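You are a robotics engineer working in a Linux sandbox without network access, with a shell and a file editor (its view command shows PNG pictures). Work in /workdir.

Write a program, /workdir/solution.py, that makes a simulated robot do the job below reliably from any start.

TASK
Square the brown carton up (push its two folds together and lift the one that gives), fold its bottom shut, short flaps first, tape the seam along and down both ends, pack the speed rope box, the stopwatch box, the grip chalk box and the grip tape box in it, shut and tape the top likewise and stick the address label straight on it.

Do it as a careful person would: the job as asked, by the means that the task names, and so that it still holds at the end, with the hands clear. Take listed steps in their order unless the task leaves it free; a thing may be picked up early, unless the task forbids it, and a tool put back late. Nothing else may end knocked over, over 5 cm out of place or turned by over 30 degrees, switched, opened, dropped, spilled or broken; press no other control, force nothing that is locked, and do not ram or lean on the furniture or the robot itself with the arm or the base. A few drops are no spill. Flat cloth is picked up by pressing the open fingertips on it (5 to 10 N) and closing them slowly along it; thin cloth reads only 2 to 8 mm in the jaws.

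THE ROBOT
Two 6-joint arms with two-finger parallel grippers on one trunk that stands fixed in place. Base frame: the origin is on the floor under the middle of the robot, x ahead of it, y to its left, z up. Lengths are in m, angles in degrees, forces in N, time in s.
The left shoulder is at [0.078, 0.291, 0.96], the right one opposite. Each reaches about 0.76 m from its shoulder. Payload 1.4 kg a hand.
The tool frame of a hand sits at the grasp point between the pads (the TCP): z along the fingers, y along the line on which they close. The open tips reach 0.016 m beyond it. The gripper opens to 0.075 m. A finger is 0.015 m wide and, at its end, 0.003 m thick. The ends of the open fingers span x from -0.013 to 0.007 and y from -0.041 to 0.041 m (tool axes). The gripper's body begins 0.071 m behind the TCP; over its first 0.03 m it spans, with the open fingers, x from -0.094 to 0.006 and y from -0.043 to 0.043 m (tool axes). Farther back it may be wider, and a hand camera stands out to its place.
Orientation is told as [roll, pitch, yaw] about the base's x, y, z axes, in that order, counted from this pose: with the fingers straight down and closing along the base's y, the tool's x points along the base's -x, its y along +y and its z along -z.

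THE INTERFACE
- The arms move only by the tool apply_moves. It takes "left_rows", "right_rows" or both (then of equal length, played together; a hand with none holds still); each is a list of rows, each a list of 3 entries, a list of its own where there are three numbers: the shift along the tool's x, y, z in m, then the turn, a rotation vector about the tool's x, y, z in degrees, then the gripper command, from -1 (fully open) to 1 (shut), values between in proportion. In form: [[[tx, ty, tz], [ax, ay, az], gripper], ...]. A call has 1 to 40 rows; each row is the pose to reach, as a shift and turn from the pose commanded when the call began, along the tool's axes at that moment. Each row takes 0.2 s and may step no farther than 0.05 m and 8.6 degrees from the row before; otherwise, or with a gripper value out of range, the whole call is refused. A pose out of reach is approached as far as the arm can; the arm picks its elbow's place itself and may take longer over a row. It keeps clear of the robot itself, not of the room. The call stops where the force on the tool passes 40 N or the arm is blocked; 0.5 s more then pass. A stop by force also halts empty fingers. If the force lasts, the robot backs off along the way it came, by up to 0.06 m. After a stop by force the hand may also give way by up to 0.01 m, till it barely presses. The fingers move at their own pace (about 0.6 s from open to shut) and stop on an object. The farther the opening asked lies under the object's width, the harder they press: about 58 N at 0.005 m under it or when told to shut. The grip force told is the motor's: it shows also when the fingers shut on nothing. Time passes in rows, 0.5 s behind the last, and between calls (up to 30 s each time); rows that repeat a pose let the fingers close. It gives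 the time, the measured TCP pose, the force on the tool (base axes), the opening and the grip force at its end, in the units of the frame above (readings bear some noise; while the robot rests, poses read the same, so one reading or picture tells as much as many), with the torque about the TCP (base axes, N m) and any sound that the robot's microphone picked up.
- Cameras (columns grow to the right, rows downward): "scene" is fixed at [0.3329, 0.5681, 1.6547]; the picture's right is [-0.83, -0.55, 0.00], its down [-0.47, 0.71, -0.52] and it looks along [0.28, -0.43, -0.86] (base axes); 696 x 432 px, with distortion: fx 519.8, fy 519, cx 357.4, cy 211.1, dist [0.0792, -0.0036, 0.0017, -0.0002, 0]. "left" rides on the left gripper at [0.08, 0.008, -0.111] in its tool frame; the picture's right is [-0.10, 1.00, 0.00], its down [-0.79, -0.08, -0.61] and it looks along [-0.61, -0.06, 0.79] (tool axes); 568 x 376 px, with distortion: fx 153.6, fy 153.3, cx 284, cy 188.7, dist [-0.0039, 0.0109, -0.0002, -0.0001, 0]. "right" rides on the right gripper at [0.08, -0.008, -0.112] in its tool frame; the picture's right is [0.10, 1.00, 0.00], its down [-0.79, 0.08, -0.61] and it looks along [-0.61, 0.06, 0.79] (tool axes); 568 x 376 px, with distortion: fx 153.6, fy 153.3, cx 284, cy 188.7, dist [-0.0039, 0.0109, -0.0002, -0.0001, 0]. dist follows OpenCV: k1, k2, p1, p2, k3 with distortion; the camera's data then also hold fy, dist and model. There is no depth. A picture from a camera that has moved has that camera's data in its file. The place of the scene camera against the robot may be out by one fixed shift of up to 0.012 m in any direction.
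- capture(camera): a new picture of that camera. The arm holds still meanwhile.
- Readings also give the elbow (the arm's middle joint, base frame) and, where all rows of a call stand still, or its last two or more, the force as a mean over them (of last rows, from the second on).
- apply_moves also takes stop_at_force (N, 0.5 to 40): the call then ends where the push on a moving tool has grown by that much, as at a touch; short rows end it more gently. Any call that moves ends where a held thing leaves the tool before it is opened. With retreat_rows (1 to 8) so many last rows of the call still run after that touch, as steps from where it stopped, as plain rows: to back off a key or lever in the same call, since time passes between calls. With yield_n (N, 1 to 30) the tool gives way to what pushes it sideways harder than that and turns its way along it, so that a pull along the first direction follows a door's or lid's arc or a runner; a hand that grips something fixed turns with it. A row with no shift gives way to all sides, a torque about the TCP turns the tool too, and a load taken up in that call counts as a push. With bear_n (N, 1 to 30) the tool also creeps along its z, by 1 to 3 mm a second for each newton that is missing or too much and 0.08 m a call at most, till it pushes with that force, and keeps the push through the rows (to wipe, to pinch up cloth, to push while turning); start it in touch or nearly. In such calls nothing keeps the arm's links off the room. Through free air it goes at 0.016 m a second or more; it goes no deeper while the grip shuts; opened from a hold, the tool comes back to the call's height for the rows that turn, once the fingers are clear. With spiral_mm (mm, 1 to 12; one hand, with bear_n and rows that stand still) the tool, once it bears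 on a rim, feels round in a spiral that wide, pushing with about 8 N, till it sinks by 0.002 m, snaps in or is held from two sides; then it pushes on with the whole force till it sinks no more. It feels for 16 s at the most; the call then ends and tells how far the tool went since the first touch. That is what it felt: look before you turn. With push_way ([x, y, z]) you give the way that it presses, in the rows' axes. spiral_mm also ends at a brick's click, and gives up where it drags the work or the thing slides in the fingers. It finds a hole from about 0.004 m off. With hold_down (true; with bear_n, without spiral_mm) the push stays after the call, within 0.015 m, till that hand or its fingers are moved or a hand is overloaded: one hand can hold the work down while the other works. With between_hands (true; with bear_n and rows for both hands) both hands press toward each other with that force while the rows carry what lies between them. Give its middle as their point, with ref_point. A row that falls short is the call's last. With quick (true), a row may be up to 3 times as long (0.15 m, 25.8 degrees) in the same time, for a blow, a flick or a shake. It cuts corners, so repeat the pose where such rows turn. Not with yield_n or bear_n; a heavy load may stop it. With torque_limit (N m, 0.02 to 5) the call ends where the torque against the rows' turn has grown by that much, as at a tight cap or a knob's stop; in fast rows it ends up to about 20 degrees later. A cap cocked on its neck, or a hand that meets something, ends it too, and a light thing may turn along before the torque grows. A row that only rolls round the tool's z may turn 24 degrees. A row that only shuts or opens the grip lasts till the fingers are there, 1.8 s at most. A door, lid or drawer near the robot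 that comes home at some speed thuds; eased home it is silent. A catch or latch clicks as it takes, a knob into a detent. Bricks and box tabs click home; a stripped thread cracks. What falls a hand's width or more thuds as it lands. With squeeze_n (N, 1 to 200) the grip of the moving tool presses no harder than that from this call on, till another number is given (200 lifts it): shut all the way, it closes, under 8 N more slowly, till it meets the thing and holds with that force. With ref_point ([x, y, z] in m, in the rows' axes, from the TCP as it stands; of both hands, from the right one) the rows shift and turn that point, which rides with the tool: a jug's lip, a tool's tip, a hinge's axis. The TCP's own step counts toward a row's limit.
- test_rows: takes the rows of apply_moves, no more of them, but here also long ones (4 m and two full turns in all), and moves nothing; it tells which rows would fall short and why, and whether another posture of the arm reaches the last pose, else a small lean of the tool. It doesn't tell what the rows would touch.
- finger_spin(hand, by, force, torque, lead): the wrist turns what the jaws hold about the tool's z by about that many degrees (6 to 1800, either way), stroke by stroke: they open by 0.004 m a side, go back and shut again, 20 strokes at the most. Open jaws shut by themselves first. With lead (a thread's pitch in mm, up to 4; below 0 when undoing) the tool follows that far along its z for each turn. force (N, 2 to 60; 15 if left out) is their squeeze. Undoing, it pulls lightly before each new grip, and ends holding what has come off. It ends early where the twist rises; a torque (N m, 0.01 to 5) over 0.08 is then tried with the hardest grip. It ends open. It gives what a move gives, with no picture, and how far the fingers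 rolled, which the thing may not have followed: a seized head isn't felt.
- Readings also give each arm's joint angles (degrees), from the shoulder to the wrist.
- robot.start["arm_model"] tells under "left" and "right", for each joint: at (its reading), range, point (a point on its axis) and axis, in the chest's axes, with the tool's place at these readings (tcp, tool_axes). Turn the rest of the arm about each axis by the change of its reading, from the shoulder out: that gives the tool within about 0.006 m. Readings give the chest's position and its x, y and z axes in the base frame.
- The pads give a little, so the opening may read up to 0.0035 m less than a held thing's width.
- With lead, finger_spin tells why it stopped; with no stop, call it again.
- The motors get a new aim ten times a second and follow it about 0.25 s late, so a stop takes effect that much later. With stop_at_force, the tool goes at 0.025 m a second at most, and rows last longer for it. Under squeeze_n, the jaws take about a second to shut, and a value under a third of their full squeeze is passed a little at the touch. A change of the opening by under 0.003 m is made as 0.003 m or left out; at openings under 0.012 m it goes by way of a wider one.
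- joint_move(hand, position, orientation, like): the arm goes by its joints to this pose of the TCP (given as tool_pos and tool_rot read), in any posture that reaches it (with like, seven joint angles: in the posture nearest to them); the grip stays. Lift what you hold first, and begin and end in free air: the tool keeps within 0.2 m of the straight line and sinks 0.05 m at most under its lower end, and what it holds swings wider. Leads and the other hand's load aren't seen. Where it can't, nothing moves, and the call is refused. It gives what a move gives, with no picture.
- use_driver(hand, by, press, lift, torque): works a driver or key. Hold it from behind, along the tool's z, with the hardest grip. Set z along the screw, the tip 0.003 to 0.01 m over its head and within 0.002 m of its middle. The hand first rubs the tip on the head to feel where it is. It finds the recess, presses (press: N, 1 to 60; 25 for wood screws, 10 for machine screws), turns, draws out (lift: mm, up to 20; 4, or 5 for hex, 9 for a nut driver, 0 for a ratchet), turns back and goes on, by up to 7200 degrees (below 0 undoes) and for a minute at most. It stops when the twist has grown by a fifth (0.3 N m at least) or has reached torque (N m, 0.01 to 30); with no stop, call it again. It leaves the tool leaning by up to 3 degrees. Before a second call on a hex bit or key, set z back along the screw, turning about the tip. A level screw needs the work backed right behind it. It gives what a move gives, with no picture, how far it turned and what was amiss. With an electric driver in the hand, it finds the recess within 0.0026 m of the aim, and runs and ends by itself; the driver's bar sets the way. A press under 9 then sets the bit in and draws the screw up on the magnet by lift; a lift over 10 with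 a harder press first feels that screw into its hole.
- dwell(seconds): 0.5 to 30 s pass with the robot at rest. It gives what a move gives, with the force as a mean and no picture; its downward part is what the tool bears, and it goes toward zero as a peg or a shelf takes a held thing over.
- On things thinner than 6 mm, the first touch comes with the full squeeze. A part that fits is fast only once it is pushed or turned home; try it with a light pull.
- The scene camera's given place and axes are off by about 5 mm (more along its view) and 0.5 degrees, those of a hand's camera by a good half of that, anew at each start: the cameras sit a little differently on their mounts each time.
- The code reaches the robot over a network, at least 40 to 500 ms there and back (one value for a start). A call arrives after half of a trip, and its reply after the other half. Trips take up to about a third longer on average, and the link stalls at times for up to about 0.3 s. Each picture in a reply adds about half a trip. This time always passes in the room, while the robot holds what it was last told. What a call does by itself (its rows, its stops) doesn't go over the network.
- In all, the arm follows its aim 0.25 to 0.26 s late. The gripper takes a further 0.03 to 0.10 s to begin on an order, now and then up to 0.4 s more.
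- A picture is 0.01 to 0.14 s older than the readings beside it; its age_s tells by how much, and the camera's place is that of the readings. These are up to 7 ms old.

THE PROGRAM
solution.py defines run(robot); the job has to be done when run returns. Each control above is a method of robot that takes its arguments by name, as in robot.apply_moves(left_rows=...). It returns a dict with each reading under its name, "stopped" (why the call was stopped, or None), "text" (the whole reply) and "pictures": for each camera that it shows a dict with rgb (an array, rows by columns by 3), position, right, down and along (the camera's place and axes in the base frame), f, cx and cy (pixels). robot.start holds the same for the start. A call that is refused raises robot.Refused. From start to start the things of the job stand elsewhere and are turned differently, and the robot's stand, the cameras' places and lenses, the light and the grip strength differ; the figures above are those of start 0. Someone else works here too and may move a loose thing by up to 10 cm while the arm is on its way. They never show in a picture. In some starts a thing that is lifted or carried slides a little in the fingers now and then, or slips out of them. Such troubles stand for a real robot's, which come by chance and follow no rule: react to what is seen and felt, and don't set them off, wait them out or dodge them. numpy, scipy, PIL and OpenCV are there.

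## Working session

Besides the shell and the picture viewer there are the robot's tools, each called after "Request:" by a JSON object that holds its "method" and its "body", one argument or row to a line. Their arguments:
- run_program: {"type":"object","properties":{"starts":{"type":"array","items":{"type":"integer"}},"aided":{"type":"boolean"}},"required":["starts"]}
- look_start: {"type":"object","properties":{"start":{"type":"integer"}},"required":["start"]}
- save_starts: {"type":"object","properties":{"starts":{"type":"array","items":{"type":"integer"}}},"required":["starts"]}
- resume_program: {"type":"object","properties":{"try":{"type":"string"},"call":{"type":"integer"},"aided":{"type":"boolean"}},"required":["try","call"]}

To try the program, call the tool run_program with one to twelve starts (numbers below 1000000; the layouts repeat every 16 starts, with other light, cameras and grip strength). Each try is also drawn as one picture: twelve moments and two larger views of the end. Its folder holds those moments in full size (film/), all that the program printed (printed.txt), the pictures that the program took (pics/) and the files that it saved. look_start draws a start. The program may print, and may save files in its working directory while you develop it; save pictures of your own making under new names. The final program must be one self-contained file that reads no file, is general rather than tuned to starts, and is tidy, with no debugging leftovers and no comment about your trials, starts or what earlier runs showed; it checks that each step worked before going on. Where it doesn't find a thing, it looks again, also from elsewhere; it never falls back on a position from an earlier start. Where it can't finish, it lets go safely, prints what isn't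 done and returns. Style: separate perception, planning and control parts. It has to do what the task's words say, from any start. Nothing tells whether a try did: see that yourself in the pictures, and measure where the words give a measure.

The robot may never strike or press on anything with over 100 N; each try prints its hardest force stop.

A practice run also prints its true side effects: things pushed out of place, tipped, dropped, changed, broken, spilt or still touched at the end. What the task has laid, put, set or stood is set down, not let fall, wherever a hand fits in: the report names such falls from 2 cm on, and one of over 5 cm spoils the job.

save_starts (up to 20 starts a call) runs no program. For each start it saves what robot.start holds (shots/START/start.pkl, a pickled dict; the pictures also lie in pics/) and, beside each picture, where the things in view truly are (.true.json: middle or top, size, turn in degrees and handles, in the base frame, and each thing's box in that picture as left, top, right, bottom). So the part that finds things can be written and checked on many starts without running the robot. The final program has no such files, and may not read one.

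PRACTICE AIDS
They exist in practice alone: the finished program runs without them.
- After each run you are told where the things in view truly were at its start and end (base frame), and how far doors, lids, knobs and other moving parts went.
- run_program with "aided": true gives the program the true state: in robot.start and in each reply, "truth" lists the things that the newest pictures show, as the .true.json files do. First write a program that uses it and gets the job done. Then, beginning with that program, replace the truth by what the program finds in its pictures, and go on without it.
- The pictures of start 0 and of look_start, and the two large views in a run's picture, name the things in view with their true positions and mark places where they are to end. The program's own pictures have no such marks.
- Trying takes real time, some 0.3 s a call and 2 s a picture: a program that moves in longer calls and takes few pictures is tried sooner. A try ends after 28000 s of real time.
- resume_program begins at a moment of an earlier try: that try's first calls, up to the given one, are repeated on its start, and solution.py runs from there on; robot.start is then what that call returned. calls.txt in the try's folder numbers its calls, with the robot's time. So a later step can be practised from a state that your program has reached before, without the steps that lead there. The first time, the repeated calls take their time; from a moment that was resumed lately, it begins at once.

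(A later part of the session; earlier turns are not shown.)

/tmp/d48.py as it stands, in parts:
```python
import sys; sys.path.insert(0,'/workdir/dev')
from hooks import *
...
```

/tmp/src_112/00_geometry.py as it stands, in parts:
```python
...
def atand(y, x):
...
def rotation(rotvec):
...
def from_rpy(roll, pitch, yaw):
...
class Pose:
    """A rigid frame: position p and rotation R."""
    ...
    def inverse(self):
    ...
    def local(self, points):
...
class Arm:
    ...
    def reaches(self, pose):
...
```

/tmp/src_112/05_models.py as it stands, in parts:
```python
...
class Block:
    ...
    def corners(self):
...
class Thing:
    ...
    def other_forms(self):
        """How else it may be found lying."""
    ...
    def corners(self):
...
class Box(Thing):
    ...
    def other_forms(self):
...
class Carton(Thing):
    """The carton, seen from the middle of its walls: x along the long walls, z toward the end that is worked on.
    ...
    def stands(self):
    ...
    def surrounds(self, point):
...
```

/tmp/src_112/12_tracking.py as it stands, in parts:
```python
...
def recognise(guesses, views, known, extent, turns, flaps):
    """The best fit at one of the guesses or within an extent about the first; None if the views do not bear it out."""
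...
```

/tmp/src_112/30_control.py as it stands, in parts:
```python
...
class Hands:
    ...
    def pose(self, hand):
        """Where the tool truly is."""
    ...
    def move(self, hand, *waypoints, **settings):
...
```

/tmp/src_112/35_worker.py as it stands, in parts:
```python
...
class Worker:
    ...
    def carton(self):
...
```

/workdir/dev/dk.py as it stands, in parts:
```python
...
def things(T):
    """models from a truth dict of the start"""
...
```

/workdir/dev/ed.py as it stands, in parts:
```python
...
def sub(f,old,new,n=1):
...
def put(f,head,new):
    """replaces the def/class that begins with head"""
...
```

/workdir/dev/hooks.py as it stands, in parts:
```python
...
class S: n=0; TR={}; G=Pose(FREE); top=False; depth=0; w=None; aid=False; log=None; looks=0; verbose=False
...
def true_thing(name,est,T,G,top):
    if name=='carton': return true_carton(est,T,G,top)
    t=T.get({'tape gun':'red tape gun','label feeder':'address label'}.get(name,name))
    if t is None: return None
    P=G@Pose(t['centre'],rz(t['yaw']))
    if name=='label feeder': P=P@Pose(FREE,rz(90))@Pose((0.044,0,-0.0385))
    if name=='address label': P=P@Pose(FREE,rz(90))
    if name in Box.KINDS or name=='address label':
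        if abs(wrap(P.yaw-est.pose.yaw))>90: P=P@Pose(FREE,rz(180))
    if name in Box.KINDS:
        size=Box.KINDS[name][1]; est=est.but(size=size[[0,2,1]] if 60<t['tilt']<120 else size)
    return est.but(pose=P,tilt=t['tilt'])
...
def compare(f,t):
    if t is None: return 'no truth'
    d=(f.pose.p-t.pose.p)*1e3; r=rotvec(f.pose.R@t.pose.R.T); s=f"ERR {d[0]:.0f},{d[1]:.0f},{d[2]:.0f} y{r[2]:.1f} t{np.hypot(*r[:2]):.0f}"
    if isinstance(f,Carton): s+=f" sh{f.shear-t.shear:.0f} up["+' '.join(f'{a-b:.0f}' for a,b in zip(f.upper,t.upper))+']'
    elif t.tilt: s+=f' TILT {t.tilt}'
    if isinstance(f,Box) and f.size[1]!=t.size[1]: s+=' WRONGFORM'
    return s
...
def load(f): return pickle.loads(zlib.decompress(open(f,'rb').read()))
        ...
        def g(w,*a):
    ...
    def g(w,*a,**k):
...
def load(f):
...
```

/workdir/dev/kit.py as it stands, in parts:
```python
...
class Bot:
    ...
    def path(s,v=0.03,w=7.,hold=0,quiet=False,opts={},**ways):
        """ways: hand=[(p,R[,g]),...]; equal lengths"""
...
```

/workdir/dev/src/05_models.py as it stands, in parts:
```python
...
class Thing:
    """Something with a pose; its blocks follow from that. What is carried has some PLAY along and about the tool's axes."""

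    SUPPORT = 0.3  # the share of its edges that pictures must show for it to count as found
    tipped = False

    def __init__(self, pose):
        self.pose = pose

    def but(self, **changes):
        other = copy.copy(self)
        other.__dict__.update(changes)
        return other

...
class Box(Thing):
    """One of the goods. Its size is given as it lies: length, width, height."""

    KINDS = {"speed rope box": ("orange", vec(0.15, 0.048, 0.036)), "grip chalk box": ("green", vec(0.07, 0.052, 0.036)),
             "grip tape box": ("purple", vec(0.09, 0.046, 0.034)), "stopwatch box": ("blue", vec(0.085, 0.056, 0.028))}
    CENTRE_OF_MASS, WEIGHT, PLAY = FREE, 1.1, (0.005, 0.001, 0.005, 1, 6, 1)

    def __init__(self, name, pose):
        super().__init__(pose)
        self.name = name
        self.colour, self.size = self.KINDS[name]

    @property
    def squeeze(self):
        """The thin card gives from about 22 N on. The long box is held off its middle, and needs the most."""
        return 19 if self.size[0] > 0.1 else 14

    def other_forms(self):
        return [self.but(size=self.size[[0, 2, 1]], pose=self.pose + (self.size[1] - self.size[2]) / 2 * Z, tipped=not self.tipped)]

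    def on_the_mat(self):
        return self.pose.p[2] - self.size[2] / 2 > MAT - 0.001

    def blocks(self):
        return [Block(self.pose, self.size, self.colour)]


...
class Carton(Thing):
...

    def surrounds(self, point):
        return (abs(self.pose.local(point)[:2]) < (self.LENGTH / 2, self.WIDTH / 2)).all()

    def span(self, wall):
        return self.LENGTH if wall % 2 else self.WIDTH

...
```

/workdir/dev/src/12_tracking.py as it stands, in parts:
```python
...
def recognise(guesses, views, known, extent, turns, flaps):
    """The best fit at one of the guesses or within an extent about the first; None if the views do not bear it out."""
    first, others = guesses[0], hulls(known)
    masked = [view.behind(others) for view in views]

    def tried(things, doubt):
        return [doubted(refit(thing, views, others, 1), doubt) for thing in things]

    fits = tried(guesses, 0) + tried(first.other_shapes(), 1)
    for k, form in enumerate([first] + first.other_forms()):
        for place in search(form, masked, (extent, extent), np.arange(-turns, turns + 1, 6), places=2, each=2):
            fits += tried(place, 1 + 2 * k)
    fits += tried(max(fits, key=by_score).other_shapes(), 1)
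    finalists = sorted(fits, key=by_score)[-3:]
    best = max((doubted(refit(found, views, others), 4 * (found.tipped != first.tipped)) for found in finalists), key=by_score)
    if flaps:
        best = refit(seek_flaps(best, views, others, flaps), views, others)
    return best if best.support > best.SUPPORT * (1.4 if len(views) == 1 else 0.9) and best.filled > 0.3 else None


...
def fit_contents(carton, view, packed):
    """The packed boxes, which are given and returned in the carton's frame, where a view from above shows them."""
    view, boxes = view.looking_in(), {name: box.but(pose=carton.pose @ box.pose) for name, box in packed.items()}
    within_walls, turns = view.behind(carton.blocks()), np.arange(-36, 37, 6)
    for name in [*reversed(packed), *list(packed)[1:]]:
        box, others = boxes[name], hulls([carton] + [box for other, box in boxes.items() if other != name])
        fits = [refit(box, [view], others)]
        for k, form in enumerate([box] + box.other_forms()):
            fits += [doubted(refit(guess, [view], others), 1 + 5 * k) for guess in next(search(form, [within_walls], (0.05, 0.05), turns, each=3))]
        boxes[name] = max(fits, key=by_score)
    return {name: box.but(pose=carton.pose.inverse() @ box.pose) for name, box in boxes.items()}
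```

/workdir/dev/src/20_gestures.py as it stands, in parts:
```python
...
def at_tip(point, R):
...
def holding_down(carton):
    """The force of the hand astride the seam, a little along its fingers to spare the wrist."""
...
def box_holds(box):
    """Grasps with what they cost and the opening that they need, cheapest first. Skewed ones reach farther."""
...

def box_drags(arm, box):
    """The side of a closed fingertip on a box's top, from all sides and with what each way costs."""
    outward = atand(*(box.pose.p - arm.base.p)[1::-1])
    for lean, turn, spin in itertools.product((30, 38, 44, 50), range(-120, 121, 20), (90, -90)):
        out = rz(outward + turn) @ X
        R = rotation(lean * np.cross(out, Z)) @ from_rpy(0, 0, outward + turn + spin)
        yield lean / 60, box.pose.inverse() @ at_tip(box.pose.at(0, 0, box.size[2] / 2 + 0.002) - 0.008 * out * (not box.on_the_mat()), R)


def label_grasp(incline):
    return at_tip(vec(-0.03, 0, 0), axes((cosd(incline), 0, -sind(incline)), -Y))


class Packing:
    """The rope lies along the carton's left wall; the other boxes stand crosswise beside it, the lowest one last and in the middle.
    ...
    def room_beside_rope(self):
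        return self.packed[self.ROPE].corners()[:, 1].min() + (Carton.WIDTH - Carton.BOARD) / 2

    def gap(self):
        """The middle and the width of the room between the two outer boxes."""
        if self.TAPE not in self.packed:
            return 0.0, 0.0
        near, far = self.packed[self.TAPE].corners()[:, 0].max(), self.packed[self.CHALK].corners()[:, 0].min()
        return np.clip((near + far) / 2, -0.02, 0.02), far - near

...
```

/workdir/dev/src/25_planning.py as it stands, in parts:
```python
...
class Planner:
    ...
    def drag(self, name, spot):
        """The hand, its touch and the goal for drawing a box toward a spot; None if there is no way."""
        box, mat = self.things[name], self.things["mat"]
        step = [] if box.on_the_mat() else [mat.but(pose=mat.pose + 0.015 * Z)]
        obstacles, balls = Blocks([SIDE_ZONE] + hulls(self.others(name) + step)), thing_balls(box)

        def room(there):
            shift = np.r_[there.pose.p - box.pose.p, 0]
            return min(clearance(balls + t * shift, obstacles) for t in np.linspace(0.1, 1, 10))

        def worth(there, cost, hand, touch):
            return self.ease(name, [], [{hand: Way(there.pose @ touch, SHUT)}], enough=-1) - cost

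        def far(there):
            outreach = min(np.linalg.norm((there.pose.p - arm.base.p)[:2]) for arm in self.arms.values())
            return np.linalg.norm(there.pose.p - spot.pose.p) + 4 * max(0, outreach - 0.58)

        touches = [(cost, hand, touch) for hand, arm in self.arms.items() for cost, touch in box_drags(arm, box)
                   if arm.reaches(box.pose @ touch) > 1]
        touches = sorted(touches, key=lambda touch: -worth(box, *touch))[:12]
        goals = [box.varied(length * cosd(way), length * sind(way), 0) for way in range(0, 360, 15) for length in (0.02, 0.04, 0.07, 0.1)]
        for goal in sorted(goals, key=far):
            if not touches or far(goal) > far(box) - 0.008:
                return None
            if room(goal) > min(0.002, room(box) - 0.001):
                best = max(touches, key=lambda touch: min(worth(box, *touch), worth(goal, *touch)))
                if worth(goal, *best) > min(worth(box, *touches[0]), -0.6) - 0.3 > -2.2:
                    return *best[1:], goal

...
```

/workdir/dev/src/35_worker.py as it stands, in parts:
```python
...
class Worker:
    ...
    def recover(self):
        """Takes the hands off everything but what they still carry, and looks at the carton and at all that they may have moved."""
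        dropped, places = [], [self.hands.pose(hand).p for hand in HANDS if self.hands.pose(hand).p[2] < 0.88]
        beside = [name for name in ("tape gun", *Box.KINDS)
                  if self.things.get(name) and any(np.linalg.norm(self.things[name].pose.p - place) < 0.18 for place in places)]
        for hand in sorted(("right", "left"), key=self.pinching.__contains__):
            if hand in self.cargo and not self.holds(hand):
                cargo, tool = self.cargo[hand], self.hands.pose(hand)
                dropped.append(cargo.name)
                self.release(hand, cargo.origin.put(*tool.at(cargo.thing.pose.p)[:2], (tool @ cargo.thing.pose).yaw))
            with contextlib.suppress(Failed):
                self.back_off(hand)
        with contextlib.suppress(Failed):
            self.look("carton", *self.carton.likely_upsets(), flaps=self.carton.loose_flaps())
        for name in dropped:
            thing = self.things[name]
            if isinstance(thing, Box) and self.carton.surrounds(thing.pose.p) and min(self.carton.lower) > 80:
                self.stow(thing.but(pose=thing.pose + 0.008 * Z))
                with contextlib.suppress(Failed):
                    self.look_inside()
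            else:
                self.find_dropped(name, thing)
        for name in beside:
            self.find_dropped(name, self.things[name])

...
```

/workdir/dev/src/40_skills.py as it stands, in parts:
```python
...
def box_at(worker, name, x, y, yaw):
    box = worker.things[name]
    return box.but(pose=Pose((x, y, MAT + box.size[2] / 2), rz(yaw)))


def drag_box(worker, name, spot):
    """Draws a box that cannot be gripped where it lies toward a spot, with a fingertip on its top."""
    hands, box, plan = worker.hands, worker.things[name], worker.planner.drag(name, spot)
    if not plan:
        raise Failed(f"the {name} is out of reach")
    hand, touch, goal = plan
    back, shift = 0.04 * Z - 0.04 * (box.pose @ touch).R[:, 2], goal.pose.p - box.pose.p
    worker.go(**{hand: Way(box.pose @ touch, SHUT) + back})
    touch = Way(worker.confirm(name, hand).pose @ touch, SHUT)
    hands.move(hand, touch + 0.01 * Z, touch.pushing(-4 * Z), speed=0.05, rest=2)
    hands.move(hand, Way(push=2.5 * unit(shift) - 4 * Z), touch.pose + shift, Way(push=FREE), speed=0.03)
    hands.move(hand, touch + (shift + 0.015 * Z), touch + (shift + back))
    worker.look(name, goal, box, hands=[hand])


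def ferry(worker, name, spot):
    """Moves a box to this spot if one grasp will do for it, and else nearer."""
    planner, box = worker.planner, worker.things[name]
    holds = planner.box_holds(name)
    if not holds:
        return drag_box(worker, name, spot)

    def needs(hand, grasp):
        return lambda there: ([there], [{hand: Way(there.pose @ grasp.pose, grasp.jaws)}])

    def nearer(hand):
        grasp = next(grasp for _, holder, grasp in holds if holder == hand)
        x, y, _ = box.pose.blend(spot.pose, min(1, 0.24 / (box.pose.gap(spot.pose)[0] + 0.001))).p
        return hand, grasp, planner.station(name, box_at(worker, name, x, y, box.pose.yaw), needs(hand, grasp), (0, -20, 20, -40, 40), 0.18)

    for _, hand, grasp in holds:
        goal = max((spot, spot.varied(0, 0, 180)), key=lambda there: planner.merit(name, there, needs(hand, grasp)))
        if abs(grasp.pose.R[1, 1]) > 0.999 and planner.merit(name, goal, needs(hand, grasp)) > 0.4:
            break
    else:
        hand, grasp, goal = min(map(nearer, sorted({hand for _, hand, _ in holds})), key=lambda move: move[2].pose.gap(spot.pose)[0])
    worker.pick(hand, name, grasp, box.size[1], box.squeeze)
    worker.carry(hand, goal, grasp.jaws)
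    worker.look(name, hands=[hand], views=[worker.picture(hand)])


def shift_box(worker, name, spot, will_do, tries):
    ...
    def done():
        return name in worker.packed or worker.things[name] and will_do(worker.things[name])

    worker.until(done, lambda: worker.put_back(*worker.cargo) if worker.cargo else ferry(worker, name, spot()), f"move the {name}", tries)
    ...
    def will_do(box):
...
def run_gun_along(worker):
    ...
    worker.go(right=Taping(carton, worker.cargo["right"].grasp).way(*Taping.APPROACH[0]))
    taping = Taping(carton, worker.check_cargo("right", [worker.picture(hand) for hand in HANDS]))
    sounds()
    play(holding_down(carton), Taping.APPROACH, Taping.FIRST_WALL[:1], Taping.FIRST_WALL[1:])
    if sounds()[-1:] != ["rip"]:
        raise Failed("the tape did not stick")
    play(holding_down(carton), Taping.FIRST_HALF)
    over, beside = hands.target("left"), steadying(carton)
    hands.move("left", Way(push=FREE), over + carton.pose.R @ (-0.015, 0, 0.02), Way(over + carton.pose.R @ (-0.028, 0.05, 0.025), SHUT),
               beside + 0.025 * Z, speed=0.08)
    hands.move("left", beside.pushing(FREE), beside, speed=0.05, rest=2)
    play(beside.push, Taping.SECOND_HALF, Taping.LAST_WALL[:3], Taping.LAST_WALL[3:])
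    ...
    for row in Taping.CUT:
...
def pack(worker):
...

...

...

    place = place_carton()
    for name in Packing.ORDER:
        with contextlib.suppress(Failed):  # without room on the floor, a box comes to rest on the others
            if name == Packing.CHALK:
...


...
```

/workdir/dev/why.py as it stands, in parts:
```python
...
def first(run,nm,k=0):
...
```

```bash
cd /workdir/dev; export OMP_NUM_THREADS=1 OPENBLAS_NUM_THREADS=1; cat > /tmp/e1.py <<'E'
import sys; sys.path.insert(0,'/workdir/dev')
from ed import *
sub('05_',"    tipped = False\n","    form = 0  # the way in which it lies\n")
sub('05_','''        return [self.but(size=self.size[[0, 2, 1]], pose=self.pose + (self.size[1] - self.size[2]) / 2 * Z, tipped=not self.tipped)]
''','''        sizes = self.KINDS[self.name][1][self.FORMS]
        return [self.but(form=form, size=size, pose=self.pose + (size[2] - self.size[2]) / 2 * Z)
                for form, size in enumerate(sizes) if form != self.form and size[2] < 0.1]

    def stands_on_end(self):
        return self.form == 2
''')
sub('05_',"    CENTRE_OF_MASS, WEIGHT, PLAY = FREE, 1.1,","    FORMS = np.array([(0, 1, 2), (0, 2, 1), (1, 2, 0)])  # flat, on its side, on its end\n    CENTRE_OF_MASS, WEIGHT, PLAY = FREE, 1.1,")
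sub('05_','''    def surrounds(self, point):
        return (abs(self.pose.local(point)[:2]) < (self.LENGTH / 2, self.WIDTH / 2)).all()
''','''    def surrounds(self, point):
        """Whether it stands on a shut bottom, and the point lies over that."""
        within = abs(self.pose.local(point)[:2]) < (self.LENGTH / 2, self.WIDTH / 2)
        return self.stands() and min(self.lower) > 80 and within.all()
''')
sub('12_',"4 * (found.tipped != first.tipped)","4 * (found.form != first.form)")
sub('12_',"enumerate([box] + box.other_forms()):","enumerate([box] + box.other_forms()[:1]):")
sub('35_'," and self.carton.surrounds(thing.pose.p) and min(self.carton.lower) > 80:"," and self.carton.surrounds(thing.pose.p):")
put('20_','def box_drags','''def box_drags(arm, box):
    """The side of a closed fingertip on a box's top, from all sides and with what each way costs.

    Leaning by over 45 degrees, the finger tends to slide; far from the middle, it tips the box."""
    outward = atand(*(box.pose.p - arm.base.p)[1::-1])
    for lean, turn, spin, share in itertools.product((30, 36, 40, 44, 49), range(-120, 121, 20), (90, -90), (0, 1)):
        out = rz(outward + turn) @ X
        to_edge = min(box.size[:2] / 2 / (abs(out @ box.pose.R)[:2] + 1e-6))
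        point = box.pose.at(0, 0, box.size[2] / 2 + 0.002) - share * np.clip(to_edge - 0.019, 0, 0.015) * out
        R = rotation(lean * np.cross(out, Z)) @ from_rpy(0, 0, outward + turn + spin)
        yield lean / 60 + max(0, lean - 41) / 8 + 0.2 * share, box.pose.inverse() @ at_tip(point, R)
''')
sub('25_',"if arm.reaches(box.pose @ touch) > 1]","if arm.reaches(box.pose @ touch) > 0]")
sub('40_','''    holds = planner.box_holds(name)
    if not holds:
''','''    holds = planner.box_holds(name)
    if not holds or box.stands_on_end():
''')
sub('40_','''    """Draws a box that cannot be gripped where it lies toward a spot, with a fingertip on its top."""''',
'''    """Draws a box that cannot be gripped where it lies toward a spot, with a fingertip on its top. One on its end lies down."""''')
sub('40_',"        return name in worker.packed or worker.things[name] and will_do(worker.things[name])\n",
"        box = worker.things[name]\n        return name in worker.packed or box and not box.stands_on_end() and will_do(box)\n")
sub('20_','''        return self.packed[self.ROPE].corners()[:, 1].min() + (Carton.WIDTH - Carton.BOARD) / 2
''','''        if self.ROPE not in self.packed:
            return Carton.WIDTH
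        return self.packed[self.ROPE].corners()[:, 1].min() + (Carton.WIDTH - Carton.BOARD) / 2
''')
sub('20_',"        if self.TAPE not in self.packed:\n","        if self.TAPE not in self.packed or self.CHALK not in self.packed:\n")
sub('40_','''    for name in Packing.ORDER:
        with contextlib.suppress(Failed):  # without''','''    for name in itertools.filterfalse(lambda name: name in worker.packed, Packing.ORDER * 2):  # twice, should one get out again
        with contextlib.suppress(Failed):  # without''')
sub('40_','''    hands.move("left", Way(push=FREE), over + carton.pose.R @ (-0.015, 0, 0.02), Way(over + carton.pose.R @ (-0.028, 0.05, 0.025), SHUT),
               beside + 0.025 * Z, speed=0.08)
''','''    back, up, aside = [over + carton.pose.R @ step for step in ((-0.02, 0, 0.004), (-0.035, 0.01, 0.018), (-0.035, 0.055, 0.025))]
    hands.move("left", Way(push=0.15 * holding_down(carton)), Way(back, push=FREE), up, Way(aside, SHUT), beside + 0.025 * Z, speed=0.08)
''')
E
python /tmp/e1.py; grep -n 'tipped' *.py src/*.py | head; sed -i 's/^import os; os.chdir.*/import os; os.chdir("\/tmp"); Box.form=0/' /tmp/d48.py; sed -i "s/,'base',np.round(w.hands.arms\[hand\].base.p,3))/,'off',np.round(np.linalg.norm((T.at(TIP)-box.pose.p)[:2]),3))/" /tmp/d48.py; time python /tmp/d48.py
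```

```text
105_start16 460 chalk left z [ 0.57 -0.4  -0.72] lean 44 shift [-0.05   0.087] margin 3.1 r 0.724 base [0.058 0.303 0.959]
105_start19 408 chalk right z [ 0.59  0.25 -0.77] lean 40 shift [-0.018 -0.068] margin 4.3 r 0.701 base [ 0.06 -0.3   0.96]
103_start14 585 tape  left z [ 0.69  0.07 -0.72] lean 44 shift [-0.097  0.026] margin 5.4 r 0.709 base [0.058 0.301 0.961]
103_start14 591 tape  left z [ 0.54 -0.36 -0.77] lean 40 shift [-0.1  0. ] margin 9.2 r 0.676 base [0.058 0.301 0.961]
103_start14 597 tape  left z [ 0.54 -0.36 -0.77] lean 40 shift [-0.1  0. ] margin 9.2 r 0.676 base [0.058 0.301 0.961]
103_start14 668 atch  left z [ 0.54 -0.24 -0.81] lean 36 shift [-0.087 -0.05 ] margin 10.2 r 0.657 base [0.058 0.301 0.961]
111_start35 38 chalk right z [ 0.64  0.27 -0.72] lean 44 shift [-0.018  0.068] margin 7.7 r 0.701 base [ 0.06  -0.3    0.959]
111_start35 44 chalk left z [ 0.48 -0.5  -0.72] lean 44 shift [0.  0.1] margin 6.6 r 0.713 base [0.06  0.3   0.959]
111_start35 51 chalk left z [ 0.46 -0.45 -0.77] lean 40 shift [-0.018  0.068] margin 3.7 r 0.71 base [0.06  0.3   0.959]
111_start35 57 chalk left z [ 0.47 -0.44 -0.77] lean 40 shift [-0.018  0.068] margin 5.1 r 0.706 base [0.06  0.3   0.959]
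111_start46 457 tape  left z [ 0.69  0.07 -0.72] lean 44 shift [-0.097  0.026] margin 5.3 r 0.71 base [0.058 0.301 0.961]
111_start46 463 tape  left z [ 0.53 -0.36 -0.77] lean 40 shift [-0.097  0.026] margin 7.0 r 0.685 base [0.058 0.301 0.961]
111_start46 540 atch  left z [ 0.54 -0.24 -0.81] lean 36 shift [-0.087 -0.05 ] margin 10.1 r 0.658 base [0.058 0.301 0.961]
112_start48 400 chalk left z [ 0.57 -0.4  -0.72] lean 44 shift [-0.05   0.087] margin 3.0 r 0.724 base [0.058 0.303 0.959]
112_start48 406 chalk left z [ 0.57 -0.39 -0.72] lean 44 shift [-0.071  0.071] margin 4.4 r 0.721 base [0.058 0.303 0.959]
112_start48 412 chalk left z [ 0.57 -0.39 -0.72] lean 44 shift [-0.071  0.071] margin 5.3 r 0.717 base [0.058 0.303 0.959]
112_start48 418 chalk left z [ 0.58 -0.39 -0.72] lean 44 shift [-0.087  0.05 ] margin 5.8 r 0.716 base [0.058 0.303 0.959]
real	0m2.129s
user	0m2.049s
sys	0m0.067s
```

```bash
cd /workdir/dev; export OMP_NUM_THREADS=1 OPENBLAS_NUM_THREADS=1; python - <<'E'
s=open('hooks.py').read()
s=s.replace("size=Box.KINDS[name][1]; est=est.but(size=size[[0,2,1]] if 60<t['tilt']<120 else size)","size=Box.KINDS[name][1]; form=0 if not 60<t['tilt']<120 else 2 if abs(t['centre'][2]-0.721-size[0]/2)<0.004 else 1; est=est.but(size=size[Box.FORMS[form]],form=form)")
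s=s.replace("if isinstance(f,Box) and f.size[1]!=t.size[1]: s+=' WRONGFORM'","if isinstance(f,Box) and (f.size!=t.size).any(): s+=' WRONGFORM'")
open('hooks.py','w').write(s)
E
cat > /tmp/rb.py <<'E'
import sys; sys.path.insert(0,'/workdir/dev')
from hooks import *
import os; os.chdir('/tmp')
n=0; bad=0
for run in sys.argv[1:]:
  for d in sorted(glob.glob(f'/workdir/runs/{run}*')):
    ids={int(m[1]) for l in open(d+'/trace.txt') if (m:=re.match(r' *~(\d+) .* box \dv',l))}
    for k in sorted(ids):
        (name,guesses,views,known,extent,turns,flaps),T,G,top=load(f'{d}/looks/{k:04}_id.pkl')
        if name not in Box.KINDS: continue
        guesses=[g.but(form=int(getattr(g,'tipped',0))) for g in guesses]
        f=sol.recognise(guesses,views,known,extent,turns,flaps or {}); t=true_thing(name,f or guesses[0],T,G,top); n+=1
        if t is None: continue
        if f is None or (f.size!=t.size).any() or np.linalg.norm(f.pose.p-t.pose.p)>0.008 or t.form==2:
            print(d[-11:],k,name,len(views),f and (f.form,round(f.support,2),compare(f,t)),t.form); bad+=1
print(n,bad)
E
(python /tmp/rb.py 112_start4 112_start50 112_start52 112_start53 111_start46 > /tmp/rb1.txt 2>&1 &  python /tmp/rb.py 112_start55 112_start58 112_start59 112_start6 111_start3 111_start40 111_start41 > /tmp/rb2.txt 2>&1; wait); cat /tmp/rb1.txt /tmp/rb2.txt | cut -c1-150
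```

```text
112_start48 424 grip chalk box 1 (0, np.float64(0.52), 'ERR 14,-10,-17 y-13.0 t0 TILT 90 WRONGFORM') 2
112_start48 427 grip chalk box 1 (2, np.float64(0.54), 'ERR 5,5,0 y-0.4 t0 TILT 90') 2
112_start48 441 grip chalk box 2 (1, np.float64(0.43), 'ERR 16,-5,-9 y-8.5 t0 TILT 90 WRONGFORM') 2
112_start48 444 grip chalk box 1 (1, np.float64(0.56), 'ERR 15,2,-9 y-2.8 t0 TILT 90 WRONGFORM') 2
112_start48 461 grip chalk box 2 (1, np.float64(0.37), 'ERR 22,-3,-9 y-68.5 t0 TILT 90 WRONGFORM') 2
112_start48 464 grip chalk box 1 (1, np.float64(0.48), 'ERR 17,2,-9 y-65.7 t0 TILT 90 WRONGFORM') 2
112_start48 483 grip chalk box 2 (1, np.float64(0.44), 'ERR 16,-4,-9 y-3.5 t0 TILT 90 WRONGFORM') 2
112_start48 486 grip chalk box 1 (1, np.float64(0.51), 'ERR 16,2,-9 y1.7 t0 TILT 90 WRONGFORM') 2
112_start48 503 grip chalk box 2 (1, np.float64(0.4), 'ERR 17,-3,-9 y9.3 t0 TILT 90 WRONGFORM') 2
112_start48 516 grip chalk box 1 (1, np.float64(0.55), 'ERR 16,1,-9 y12.0 t0 TILT 90 WRONGFORM') 2
112_start48 532 grip chalk box 2 (1, np.float64(0.39), 'ERR 21,-2,-9 y1.8 t0 TILT 90 WRONGFORM') 2
112_start48 535 grip chalk box 1 (1, np.float64(0.47), 'ERR 19,1,-9 y3.9 t0 TILT 90 WRONGFORM') 2
112_start48 552 grip chalk box 2 (1, np.float64(0.4), 'ERR 18,-5,-9 y31.2 t0 TILT 90 WRONGFORM') 2
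112_start48 555 grip chalk box 1 (1, np.float64(0.45), 'ERR 16,-2,-9 y44.9 t0 TILT 90 WRONGFORM') 2
112_start48 572 grip chalk box 2 (1, np.float64(0.4), 'ERR 13,-11,-9 y46.1 t0 TILT 90 WRONGFORM') 2
112_start48 575 grip chalk box 1 None 2
112_start48 577 grip chalk box 1 None 2
112_start48 579 grip chalk box 1 (1, np.float64(0.57), 'ERR 20,-3,-9 y37.7 t0 TILT 90 WRONGFORM') 2
112_start48 595 grip chalk box 2 (1, np.float64(0.4), 'ERR 23,-3,-9 y59.6 t0 TILT 90 WRONGFORM') 2
112_start48 598 grip chalk box 1 (1, np.float64(0.43), 'ERR 24,-16,-9 y34.8 t0 TILT 90 WRONGFORM') 2
112_start48 615 grip chalk box 2 (2, np.float64(0.47), 'ERR -9,2,0 y9.2 t0 TILT 90') 2
112_start48 619 grip chalk box 1 (2, np.float64(0.57), 'ERR 9,5,0 y55.3 t0 TILT 90') 2
112_start48 622 grip chalk box 1 (1, np.float64(0.49), 'ERR 17,-6,-9 y46.1 t0 TILT 90 WRONGFORM') 2
112_start48 640 grip chalk box 2 (1, np.float64(0.41), 'ERR 16,-6,-9 y-86.0 t0 TILT 90 WRONGFORM') 2
112_start48 643 grip chalk box 1 None 2
112_start48 647 grip chalk box 1 (1, np.float64(0.49), 'ERR 15,-7,-9 y-82.3 t0 TILT 90 WRONGFORM') 2
112_start48 663 grip chalk box 2 (1, np.float64(0.43), 'ERR 18,-5,-9 y2.2 t0 TILT 90 WRONGFORM') 2
112_start48 667 grip chalk box 1 None 2
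112_start48 670 grip chalk box 1 (1, np.float64(0.48), 'ERR 16,-7,-9 y0.8 t0 TILT 90 WRONGFORM') 2
112_start48 687 grip chalk box 2 (1, np.float64(0.33), 'ERR 12,-8,-9 y83.3 t0 TILT 90 WRONGFORM') 2
112_start48 699 grip chalk box 1 None 2
112_start48 702 grip chalk box 1 None 2
112_start48 704 grip chalk box 1 (1, np.float64(0.47), 'ERR 10,-9,-9 y48.8 t0 TILT 90 WRONGFORM') 2
112_start48 715 grip chalk box 1 (1, np.float64(0.45), 'ERR 15,-9,-9 y53.9 t0 TILT 90 WRONGFORM') 2
112_start48 737 grip chalk box 2 (2, np.float64(0.46), 'ERR 1,-3,0 y32.3 t0 TILT 90') 2
112_start48 741 grip chalk box 1 (1, np.float64(0.52), 'ERR 36,-0,-9 y47.4 t0 TILT 90 WRONGFORM') 2
112_start48 757 grip chalk box 2 (1, np.float64(0.46), 'ERR 14,1,-9 y83.6 t0 TILT 90 WRONGFORM') 2
112_start48 760 grip chalk box 1 (1, np.float64(0.47), 'ERR 7,6,-9 y-88.9 t0 TILT 90 WRONGFORM') 2
112_start48 771 grip chalk box 1 (1, np.float64(0.49), 'ERR 7,-0,-9 y-83.0 t0 TILT 90 WRONGFORM') 2
112_start48 775 grip chalk box 1 (1, np.float64(0.51), 'ERR 11,-0,-9 y-83.5 t0 TILT 90 WRONGFORM') 2
111_start46 463 grip tape box 1 (0, np.float64(0.55), 'ERR 12,-8,-6 y-3.9 t0 TILT 90 WRONGFORM') 1
131 41
158 0
```

```bash
cd /workdir/dev; export OMP_NUM_THREADS=1 OPENBLAS_NUM_THREADS=1; cat > /tmp/e2.py <<'E'
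import sys; sys.path.insert(0,'/workdir/dev')
from ed import *
sub('05_','''        sizes = self.KINDS[self.name][1][self.FORMS]
        return [self.but(form=form, size=size, pose=self.pose + (size[2] - self.size[2]) / 2 * Z)
                for form, size in enumerate(sizes) if form != self.form and size[2] < 0.1]
''','''        def toppled(form, size):
            return self.but(form=form, size=size, pose=self.pose @ Pose((size[2] - self.size[2]) / 2 * Z, rz(90 * (form + self.form == 2))))

        sizes = self.KINDS[self.name][1][self.FORMS]
        return [toppled(form, size) for form, size in enumerate(sizes) if form != self.form and size[2] < 0.1]
''')
E
python /tmp/e2.py; (python /tmp/rb.py 112_start4 112_start50 112_start52 112_start53 111_start46 > /tmp/rb1.txt 2>&1 &  python /tmp/rb.py 112_start55 112_start58 112_start59 112_start6 111_start3 111_start40 111_start41 111_start42 > /tmp/rb2.txt 2>&1; wait); head -4 /tmp/rb1.txt | cut -c1-150; tail -n 2 /tmp/rb1.txt /tmp/rb2.txt | cut -c1-150
```

```text
112_start48 424 grip chalk box 1 (2, np.float64(0.65), 'ERR 1,5,0 y82.6 t0 TILT 90') 2
112_start48 427 grip chalk box 1 (1, np.float64(0.58), 'ERR 14,-1,-9 y-1.1 t0 TILT 90 WRONGFORM') 2
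112_start48 441 grip chalk box 2 (1, np.float64(0.43), 'ERR 16,-5,-9 y-8.5 t0 TILT 90 WRONGFORM') 2
112_start48 444 grip chalk box 1 (1, np.float64(0.56), 'ERR 15,2,-9 y-2.8 t0 TILT 90 WRONGFORM') 2
==> /tmp/rb1.txt <==
111_start46 463 grip tape box 1 (0, np.float64(0.55), 'ERR 12,-8,-6 y-3.9 t0 TILT 90 WRONGFORM') 1
131 41

==> /tmp/rb2.txt <==
190 0
```

```bash
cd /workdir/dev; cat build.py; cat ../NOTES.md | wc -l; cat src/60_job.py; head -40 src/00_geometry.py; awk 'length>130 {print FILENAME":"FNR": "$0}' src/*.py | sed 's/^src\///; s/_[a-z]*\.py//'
```

```text
import glob,re,ast,collections,sys
s='\n\n\n'.join(open(f).read().strip('\n') for f in sorted(glob.glob('/workdir/dev/src/*.py')))+'\n'
open(sys.argv[1] if len(sys.argv)>1 else '/tmp/final.py','w').write(s)
t=ast.parse(s); names=collections.Counter(re.findall(r'[A-Za-z_]\w*',re.sub(r'""".*?"""','',s,flags=re.S)))
defs=set()
for n in ast.walk(t):
    if isinstance(n,(ast.FunctionDef,ast.ClassDef)): defs.add(n.name)
    if isinstance(n,(ast.Name,ast.Attribute)) and isinstance(n.ctx,ast.Store): defs.add(n.id if isinstance(n,ast.Name) else n.attr)
    if isinstance(n,ast.arg): defs.add(n.arg)
    if isinstance(n,ast.alias): defs.add((n.asname or n.name).split('.')[0])
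print('unused',sorted(d for d in defs if names[d]<2))
L=s.split('\n'); print(len(L),{k:sum(len(l)>k for l in L) for k in (100,120,130,140,150)})
for n in ast.walk(t):
    if isinstance(n,ast.FunctionDef):
        used=collections.Counter(x.id for x in ast.walk(n) if isinstance(x,ast.Name) and isinstance(x.ctx,ast.Load))
        st={x.id for x in ast.walk(n) if isinstance(x,ast.Name) and isinstance(x.ctx,ast.Store)}|{a.arg for a in n.args.args}
        u=[x for x in st if not used[x] and x not in('_','self','cls')]
        if u: print(n.name,u)
76


# =====================================================================================
# The job as a whole
# =====================================================================================

STEPS = (("finding the things", Worker.survey), ("squaring the carton up", square_up), ("folding the bottom shut", fold_bottom),
         ("taping the bottom", tape_bottom), ("turning the carton over", turn_over), ("packing the boxes", pack),
         ("folding the top shut", fold_top), ("taping the top", tape_top), ("putting the tape gun back", return_gun),
         ("sticking the label on", stick_label))


def run(robot):
    worker = Worker(robot)
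    for k, (_, step) in enumerate(STEPS):
        try:
            step(worker)
        except Exception as trouble:
            print(f"Stopped: {trouble}. Not done: {', '.join(what for what, _ in STEPS[k:])}.")
            break
    worker.finish()
import contextlib
import copy
import functools
import itertools
import math
import re

import cv2
import numpy as np
from scipy.linalg import block_diag
from scipy.spatial.transform import Rotation

# =====================================================================================
# Geometry: rotations, the arms' kinematics, cameras
# =====================================================================================

HANDS = ("left", "right")
OTHER, SIDE = {"left": "right", "right": "left"}, {"left": -1, "right": 1}
X, Y, Z = np.eye(3)
FREE = np.zeros(3)
SHUT, WIDE, TIP = 0.0, 0.075, 0.016 * Z
FINGERS_DOWN = np.diag([-1.0, 1.0, -1.0])


class Failed(Exception):
    """A step that could not be done or confirmed."""


def vec(*values):
    return np.array(values, float)


def unit(v):
    return np.asarray(v, float) / np.linalg.norm(v)


def wrap(angle, period=360.0):
    return (angle + period / 2) % period - period / 2


05:150:             return self.but(form=form, size=size, pose=self.pose @ Pose((size[2] - self.size[2]) / 2 * Z, rz(90 * (form + self.form == 2))))
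05:275:         shapes = [self.sheared(np.clip(self.shear + change, 4, 140), 3) for change in (-36, -26, -16, -8, 8, 16, 26, 36) if self.limp()]
05:301:         return Block(self.hinge(wall) @ turned @ Pose(Z * self.FLAP / 2), (self.span(wall) - 0.008, self.BOARD, self.FLAP), "card")
08:166:             self.keep(view.shows(self.points[:, None], self.pixels[:, None] + vec(-3, 0, 3)[:, None] * self.normal[:, None]).all(1))
08:261:         sizes = (view.STEP / view.K[0, 0]) ** 2 * (rays[near] @ view.pose.R[:, 2]) ** 3 * (depth < view.coarse(view.clear_to)[near])
08:298:     """Guesses at which the thing's colours fill its shape and end there, within an extent (x, y) about its pose and among these turns.
10:55:     """The joint offsets, arm bases and camera mounts under which all pictures agree with each other and with the things' shapes."""
10:126:             shifts = [(all_lines(thing.varied(*step).blocks()) - all_lines(blocks)) * 100 for step in np.diag(self.THING_SPREAD) / 100]
10:163:         add("label feeder", Feeder(Pose((middle[0] + 0.26, -0.3, TABLE + Feeder.SIZE[2] / 2))), (0.15, 0.25), np.arange(-48, 49, 6))
12:38:             carton = max((doubted(as_it_stands(carton.folded({wall: angle}), views, others), min(abs(angle - before[wall]) / 8, 6))
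12:81:     """Points across the tape's way (rows), from the near end wall (below -0.103) over the top to the far one, and their normals."""
12:110:             fits += [doubted(refit(guess, [view], others), 1 + 5 * k) for guess in next(search(form, [within_walls], (0.05, 0.05), turns, each=3))]
20:67: TOWING_HOLDS = [lambda carton: {"right": Way(towing_pinch(carton), SHUT)}, lambda carton: {"right": Way(towing_pinch(carton, 1), SHUT)},
20:148:     """The open fingertips on both long flaps, near the end at which the tape is cut; set aside, they follow the left flap and push it."""
20:167:     """Both closed fingertips on the long walls, on the line across the carton through this point; turned by 90, on the end walls."""
20:216:         force = np.interp(shear, (17, 26, 40, 80), (force, min(force, 12), 8, 4)) if self.flat else min(4, 1.5 + (shear - self.start) / 12)
20:226:         return {"left": self.stop(0.007, -8 * Z * pressed), "right": self.fold(self.start, -3 * Z * (pressed and self.flat), 0.012)}
20:230:     """The right hand wedges the upper flap of the lying tube in its jaws, carries the tube tilted and stands it up over its far edge."""
20:233:     STAGES = ((12, 0.1, 0), (22, 0.3, 0), (33, 0.7, 0.005), (33, 1, 0.005), (38, 1, 0), (50, 1, 0), (65, 1, 0), (80, 1, 0), (89, 1, 0))
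20:253:         return [Way(self.wedging(self.lying, 0, opening) + far * out, opening) for opening, far in ((0.06, 0.04), (0.06, -0.002), (0.038, -0.004))]
20:256:         return [Way(self.wedging(self.tilted(*stage), stage[0]), SHUT, -np.interp(stage[0], (33, 50), (0, 2)) * Z) for stage in self.STAGES]
20:319:     for lean, roll, twist, flip in itertools.product((0, -15, 15, 25, 35, 45, 50), (0, -10, 10, -20, 20), (0, -10, 10, -20, 20), (0, 180)):
20:347:     """The rope lies along the carton's left wall; the other boxes stand crosswise beside it, the lowest one last and in the middle.
20:362:         return box_grasp(box, -0.045, 0.014, 8) if box.name == cls.ROPE else box_grasp(box, cls.PLACES[box.name][1] - cls.TIPS, 0.012, -9)
25:8: LOOKOUTS = [vec(*posture) for posture in itertools.product((-15, 0, 15, 30), (-10, 12, 35), (65, 85, 105), (25, 55, 80), (60, 90, 120), (0,))]
25:64:         """What it counts against a place that the thing stands out over the table's front or left edge, or the carton over the mat."""
25:79:         limbs = [Limb(self.arms[hand], self.arms[hand].solve(way.pose_for(self.arms[hand])), WIDE if way.jaws is None else way.jaws)
25:81:         return np.vstack([NOTHING] + [thing_balls(shape) for shape in shapes] + [limb.balls() for limb in limbs if limb.angles is not None])
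25:88:         worst = min([1.0, clearance(room, Blocks(hulls(shapes))) / 0.02] + [clearance(thing_balls(shape), obstacles) / 0.012 for shape in shapes])
25:101:                 room = min(clearance(np.vstack([tips, rising]), obstacles), clearance(rest, obstacles) - 0.005, clearance(rest, table))
25:117:         for cost, *change in sorted((math.hypot(x, y) / 0.3 + abs(turn) / 70, x, y, turn) for x in steps for y in steps for turn in turns):
25:132:             wanted = np.interp(np.linspace(0, 1, len(poses) + 1)[1:], (0, 0.4, 0.6, 1), np.minimum(0.012, (first, 1, 1, last)) - 0.002)
25:138:             path = max([path] + [[Pose(halfway + (x, y, 0), thing.pose.blend(goal.pose, t).R), goal.pose] for x, y, t in bends], key=slack)
25:174:         goals = [box.varied(length * cosd(way), length * sind(way), 0) for way in range(0, 360, 15) for length in (0.02, 0.04, 0.07, 0.1)]
25:191:             return min(clearance(balls, obstacles), clearance(balls, table), apart(balls, beside) + 0.005, (arm.margin(angles) + 3) / 100)
25:193:         ends = [(arm.tool(limb.angles).p, room(limb.angles) - 0.004), (arm.tool(goal).p, room(goal, other_at_last.balls()) - 0.004)]
25:198:             return min(room(q) - min(0.025, *(least + 0.1 * np.linalg.norm(arm.tool(q).p - p) for p, least in ends)) for q in postures)
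25:205:                        key=lambda path: sum(abs(nodes[a] - nodes[b]) @ (2, 2, 1.5, 1, 1, 0.5) + 5 for a, b in zip(path, path[1:])))
25:216:         """The hands' routes in the order in which they are best taken, and their least slack; one may have to wait aside first."""
35:56:         """Takes the hands off everything but what they still carry, and looks at the carton and at all that they may have moved."""
35:97:         return {hand: Limb(hands.arms[hand], hands.aim[hand], hands.jaws[hand] if hand not in self.cargo else self.cargo[hand].width,
35:131:                 hands.follow(speed=0.2, spin=40, rest=4, curved=True, **{hand: [hands.arms[hand].tool(posture)] for hand in HANDS})
35:168:         held = [cargo.thing.but(pose=self.hands.pose(hand) @ cargo.thing.pose) for hand, cargo in self.cargo.items() if cargo.name != name]
40:31:         return distance < 0.012 and angle < 3 or distance < 0.03 and angle < 7 and planner.merit("carton", worker.carton, needs) > best - 0.25
40:169:         return hand, grasp, planner.station(name, box_at(worker, name, x, y, box.pose.yaw), needs(hand, grasp), (0, -20, 20, -40, 40), 0.18)
40:176:         hand, grasp, goal = min(map(nearer, sorted({hand for _, hand, _ in holds})), key=lambda move: move[2].pose.gap(spot.pose)[0])
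40:188:     worker.until(done, lambda: worker.put_back(*worker.cargo) if worker.cargo else ferry(worker, name, spot()), f"move the {name}", tries)
40:230:     return [carton, carton.sheared(130, 3)], [first.around(True), first.raising(75), second.raising(95), {"right": second.overbending(135)},
40:349:     ranges = {wall: (min(angle, carton.upper[wall]) - 10, min(90, max(angle, carton.upper[wall]) + 20)) for wall, angle in expected.items()}
40:369:         if all(sign * (goal - angle) < 5 for angle in angles.values()) or max(np.linalg.norm(hands.lag(hand)) for hand in pushes) > 0.03:
40:377:     Until a short flap stands between the long ones, a push at its middle would shear the tube: it begins next to the held wall."""
40:442:     return end_pinch(carton, wall, angle), 0.045 * carton.hinge(wall).R @ rx(-angle) @ Z - 0.03 * carton.pose.R[:, 0] * (angle > -30)
40:446:     """The left hand turns a long flap over the short ones and keeps hold of it; for the first, the right hand holds these down."""
40:502:     """The right fingertip brings the last flap up and over, while the left one presses the first flap shut and so holds the carton."""
40:575:     moments += [flaps_pushed(short, 0, gap=0.012), flaps_pushed(short, 128), {"left": Way(spread, SHUT)}, {"left": Way(spread, 0.05) + back}]
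40:576:     moments += [{"left": Way(turned) + shift, "right": covering_push(carton).way(57)} for shift in (FREE, off_the_end(carton, turned))]
40:640:     hands.move("left", *[astride(carton, start + share * (90 - start), True, 7 * share) for share in np.linspace(0, 1, 8)], speed=0.04, rest=2)
40:683:     hands.move("left", Way(push=0.15 * holding_down(carton)), Way(back, push=FREE), up, Way(aside, SHUT), beside + 0.025 * Z, speed=0.08)
40:755:     return shapes + [upright.folded({1: -110, 3: -110})], moments + [flaps_pushed(spreading_pushes(upright), angle) for angle in (0, -124)]
40:898:                 worker.until(lambda: packing().room_beside_rope() > 0.094, lambda: shove_rope(worker), "shove the rope to the wall")
40:939:         views.append(worker.view("left", np.vstack([shown.corners()] * 4 + [worker.carton.corners()[:32]]), [], views, shown.pose.R[:, 2]))
```

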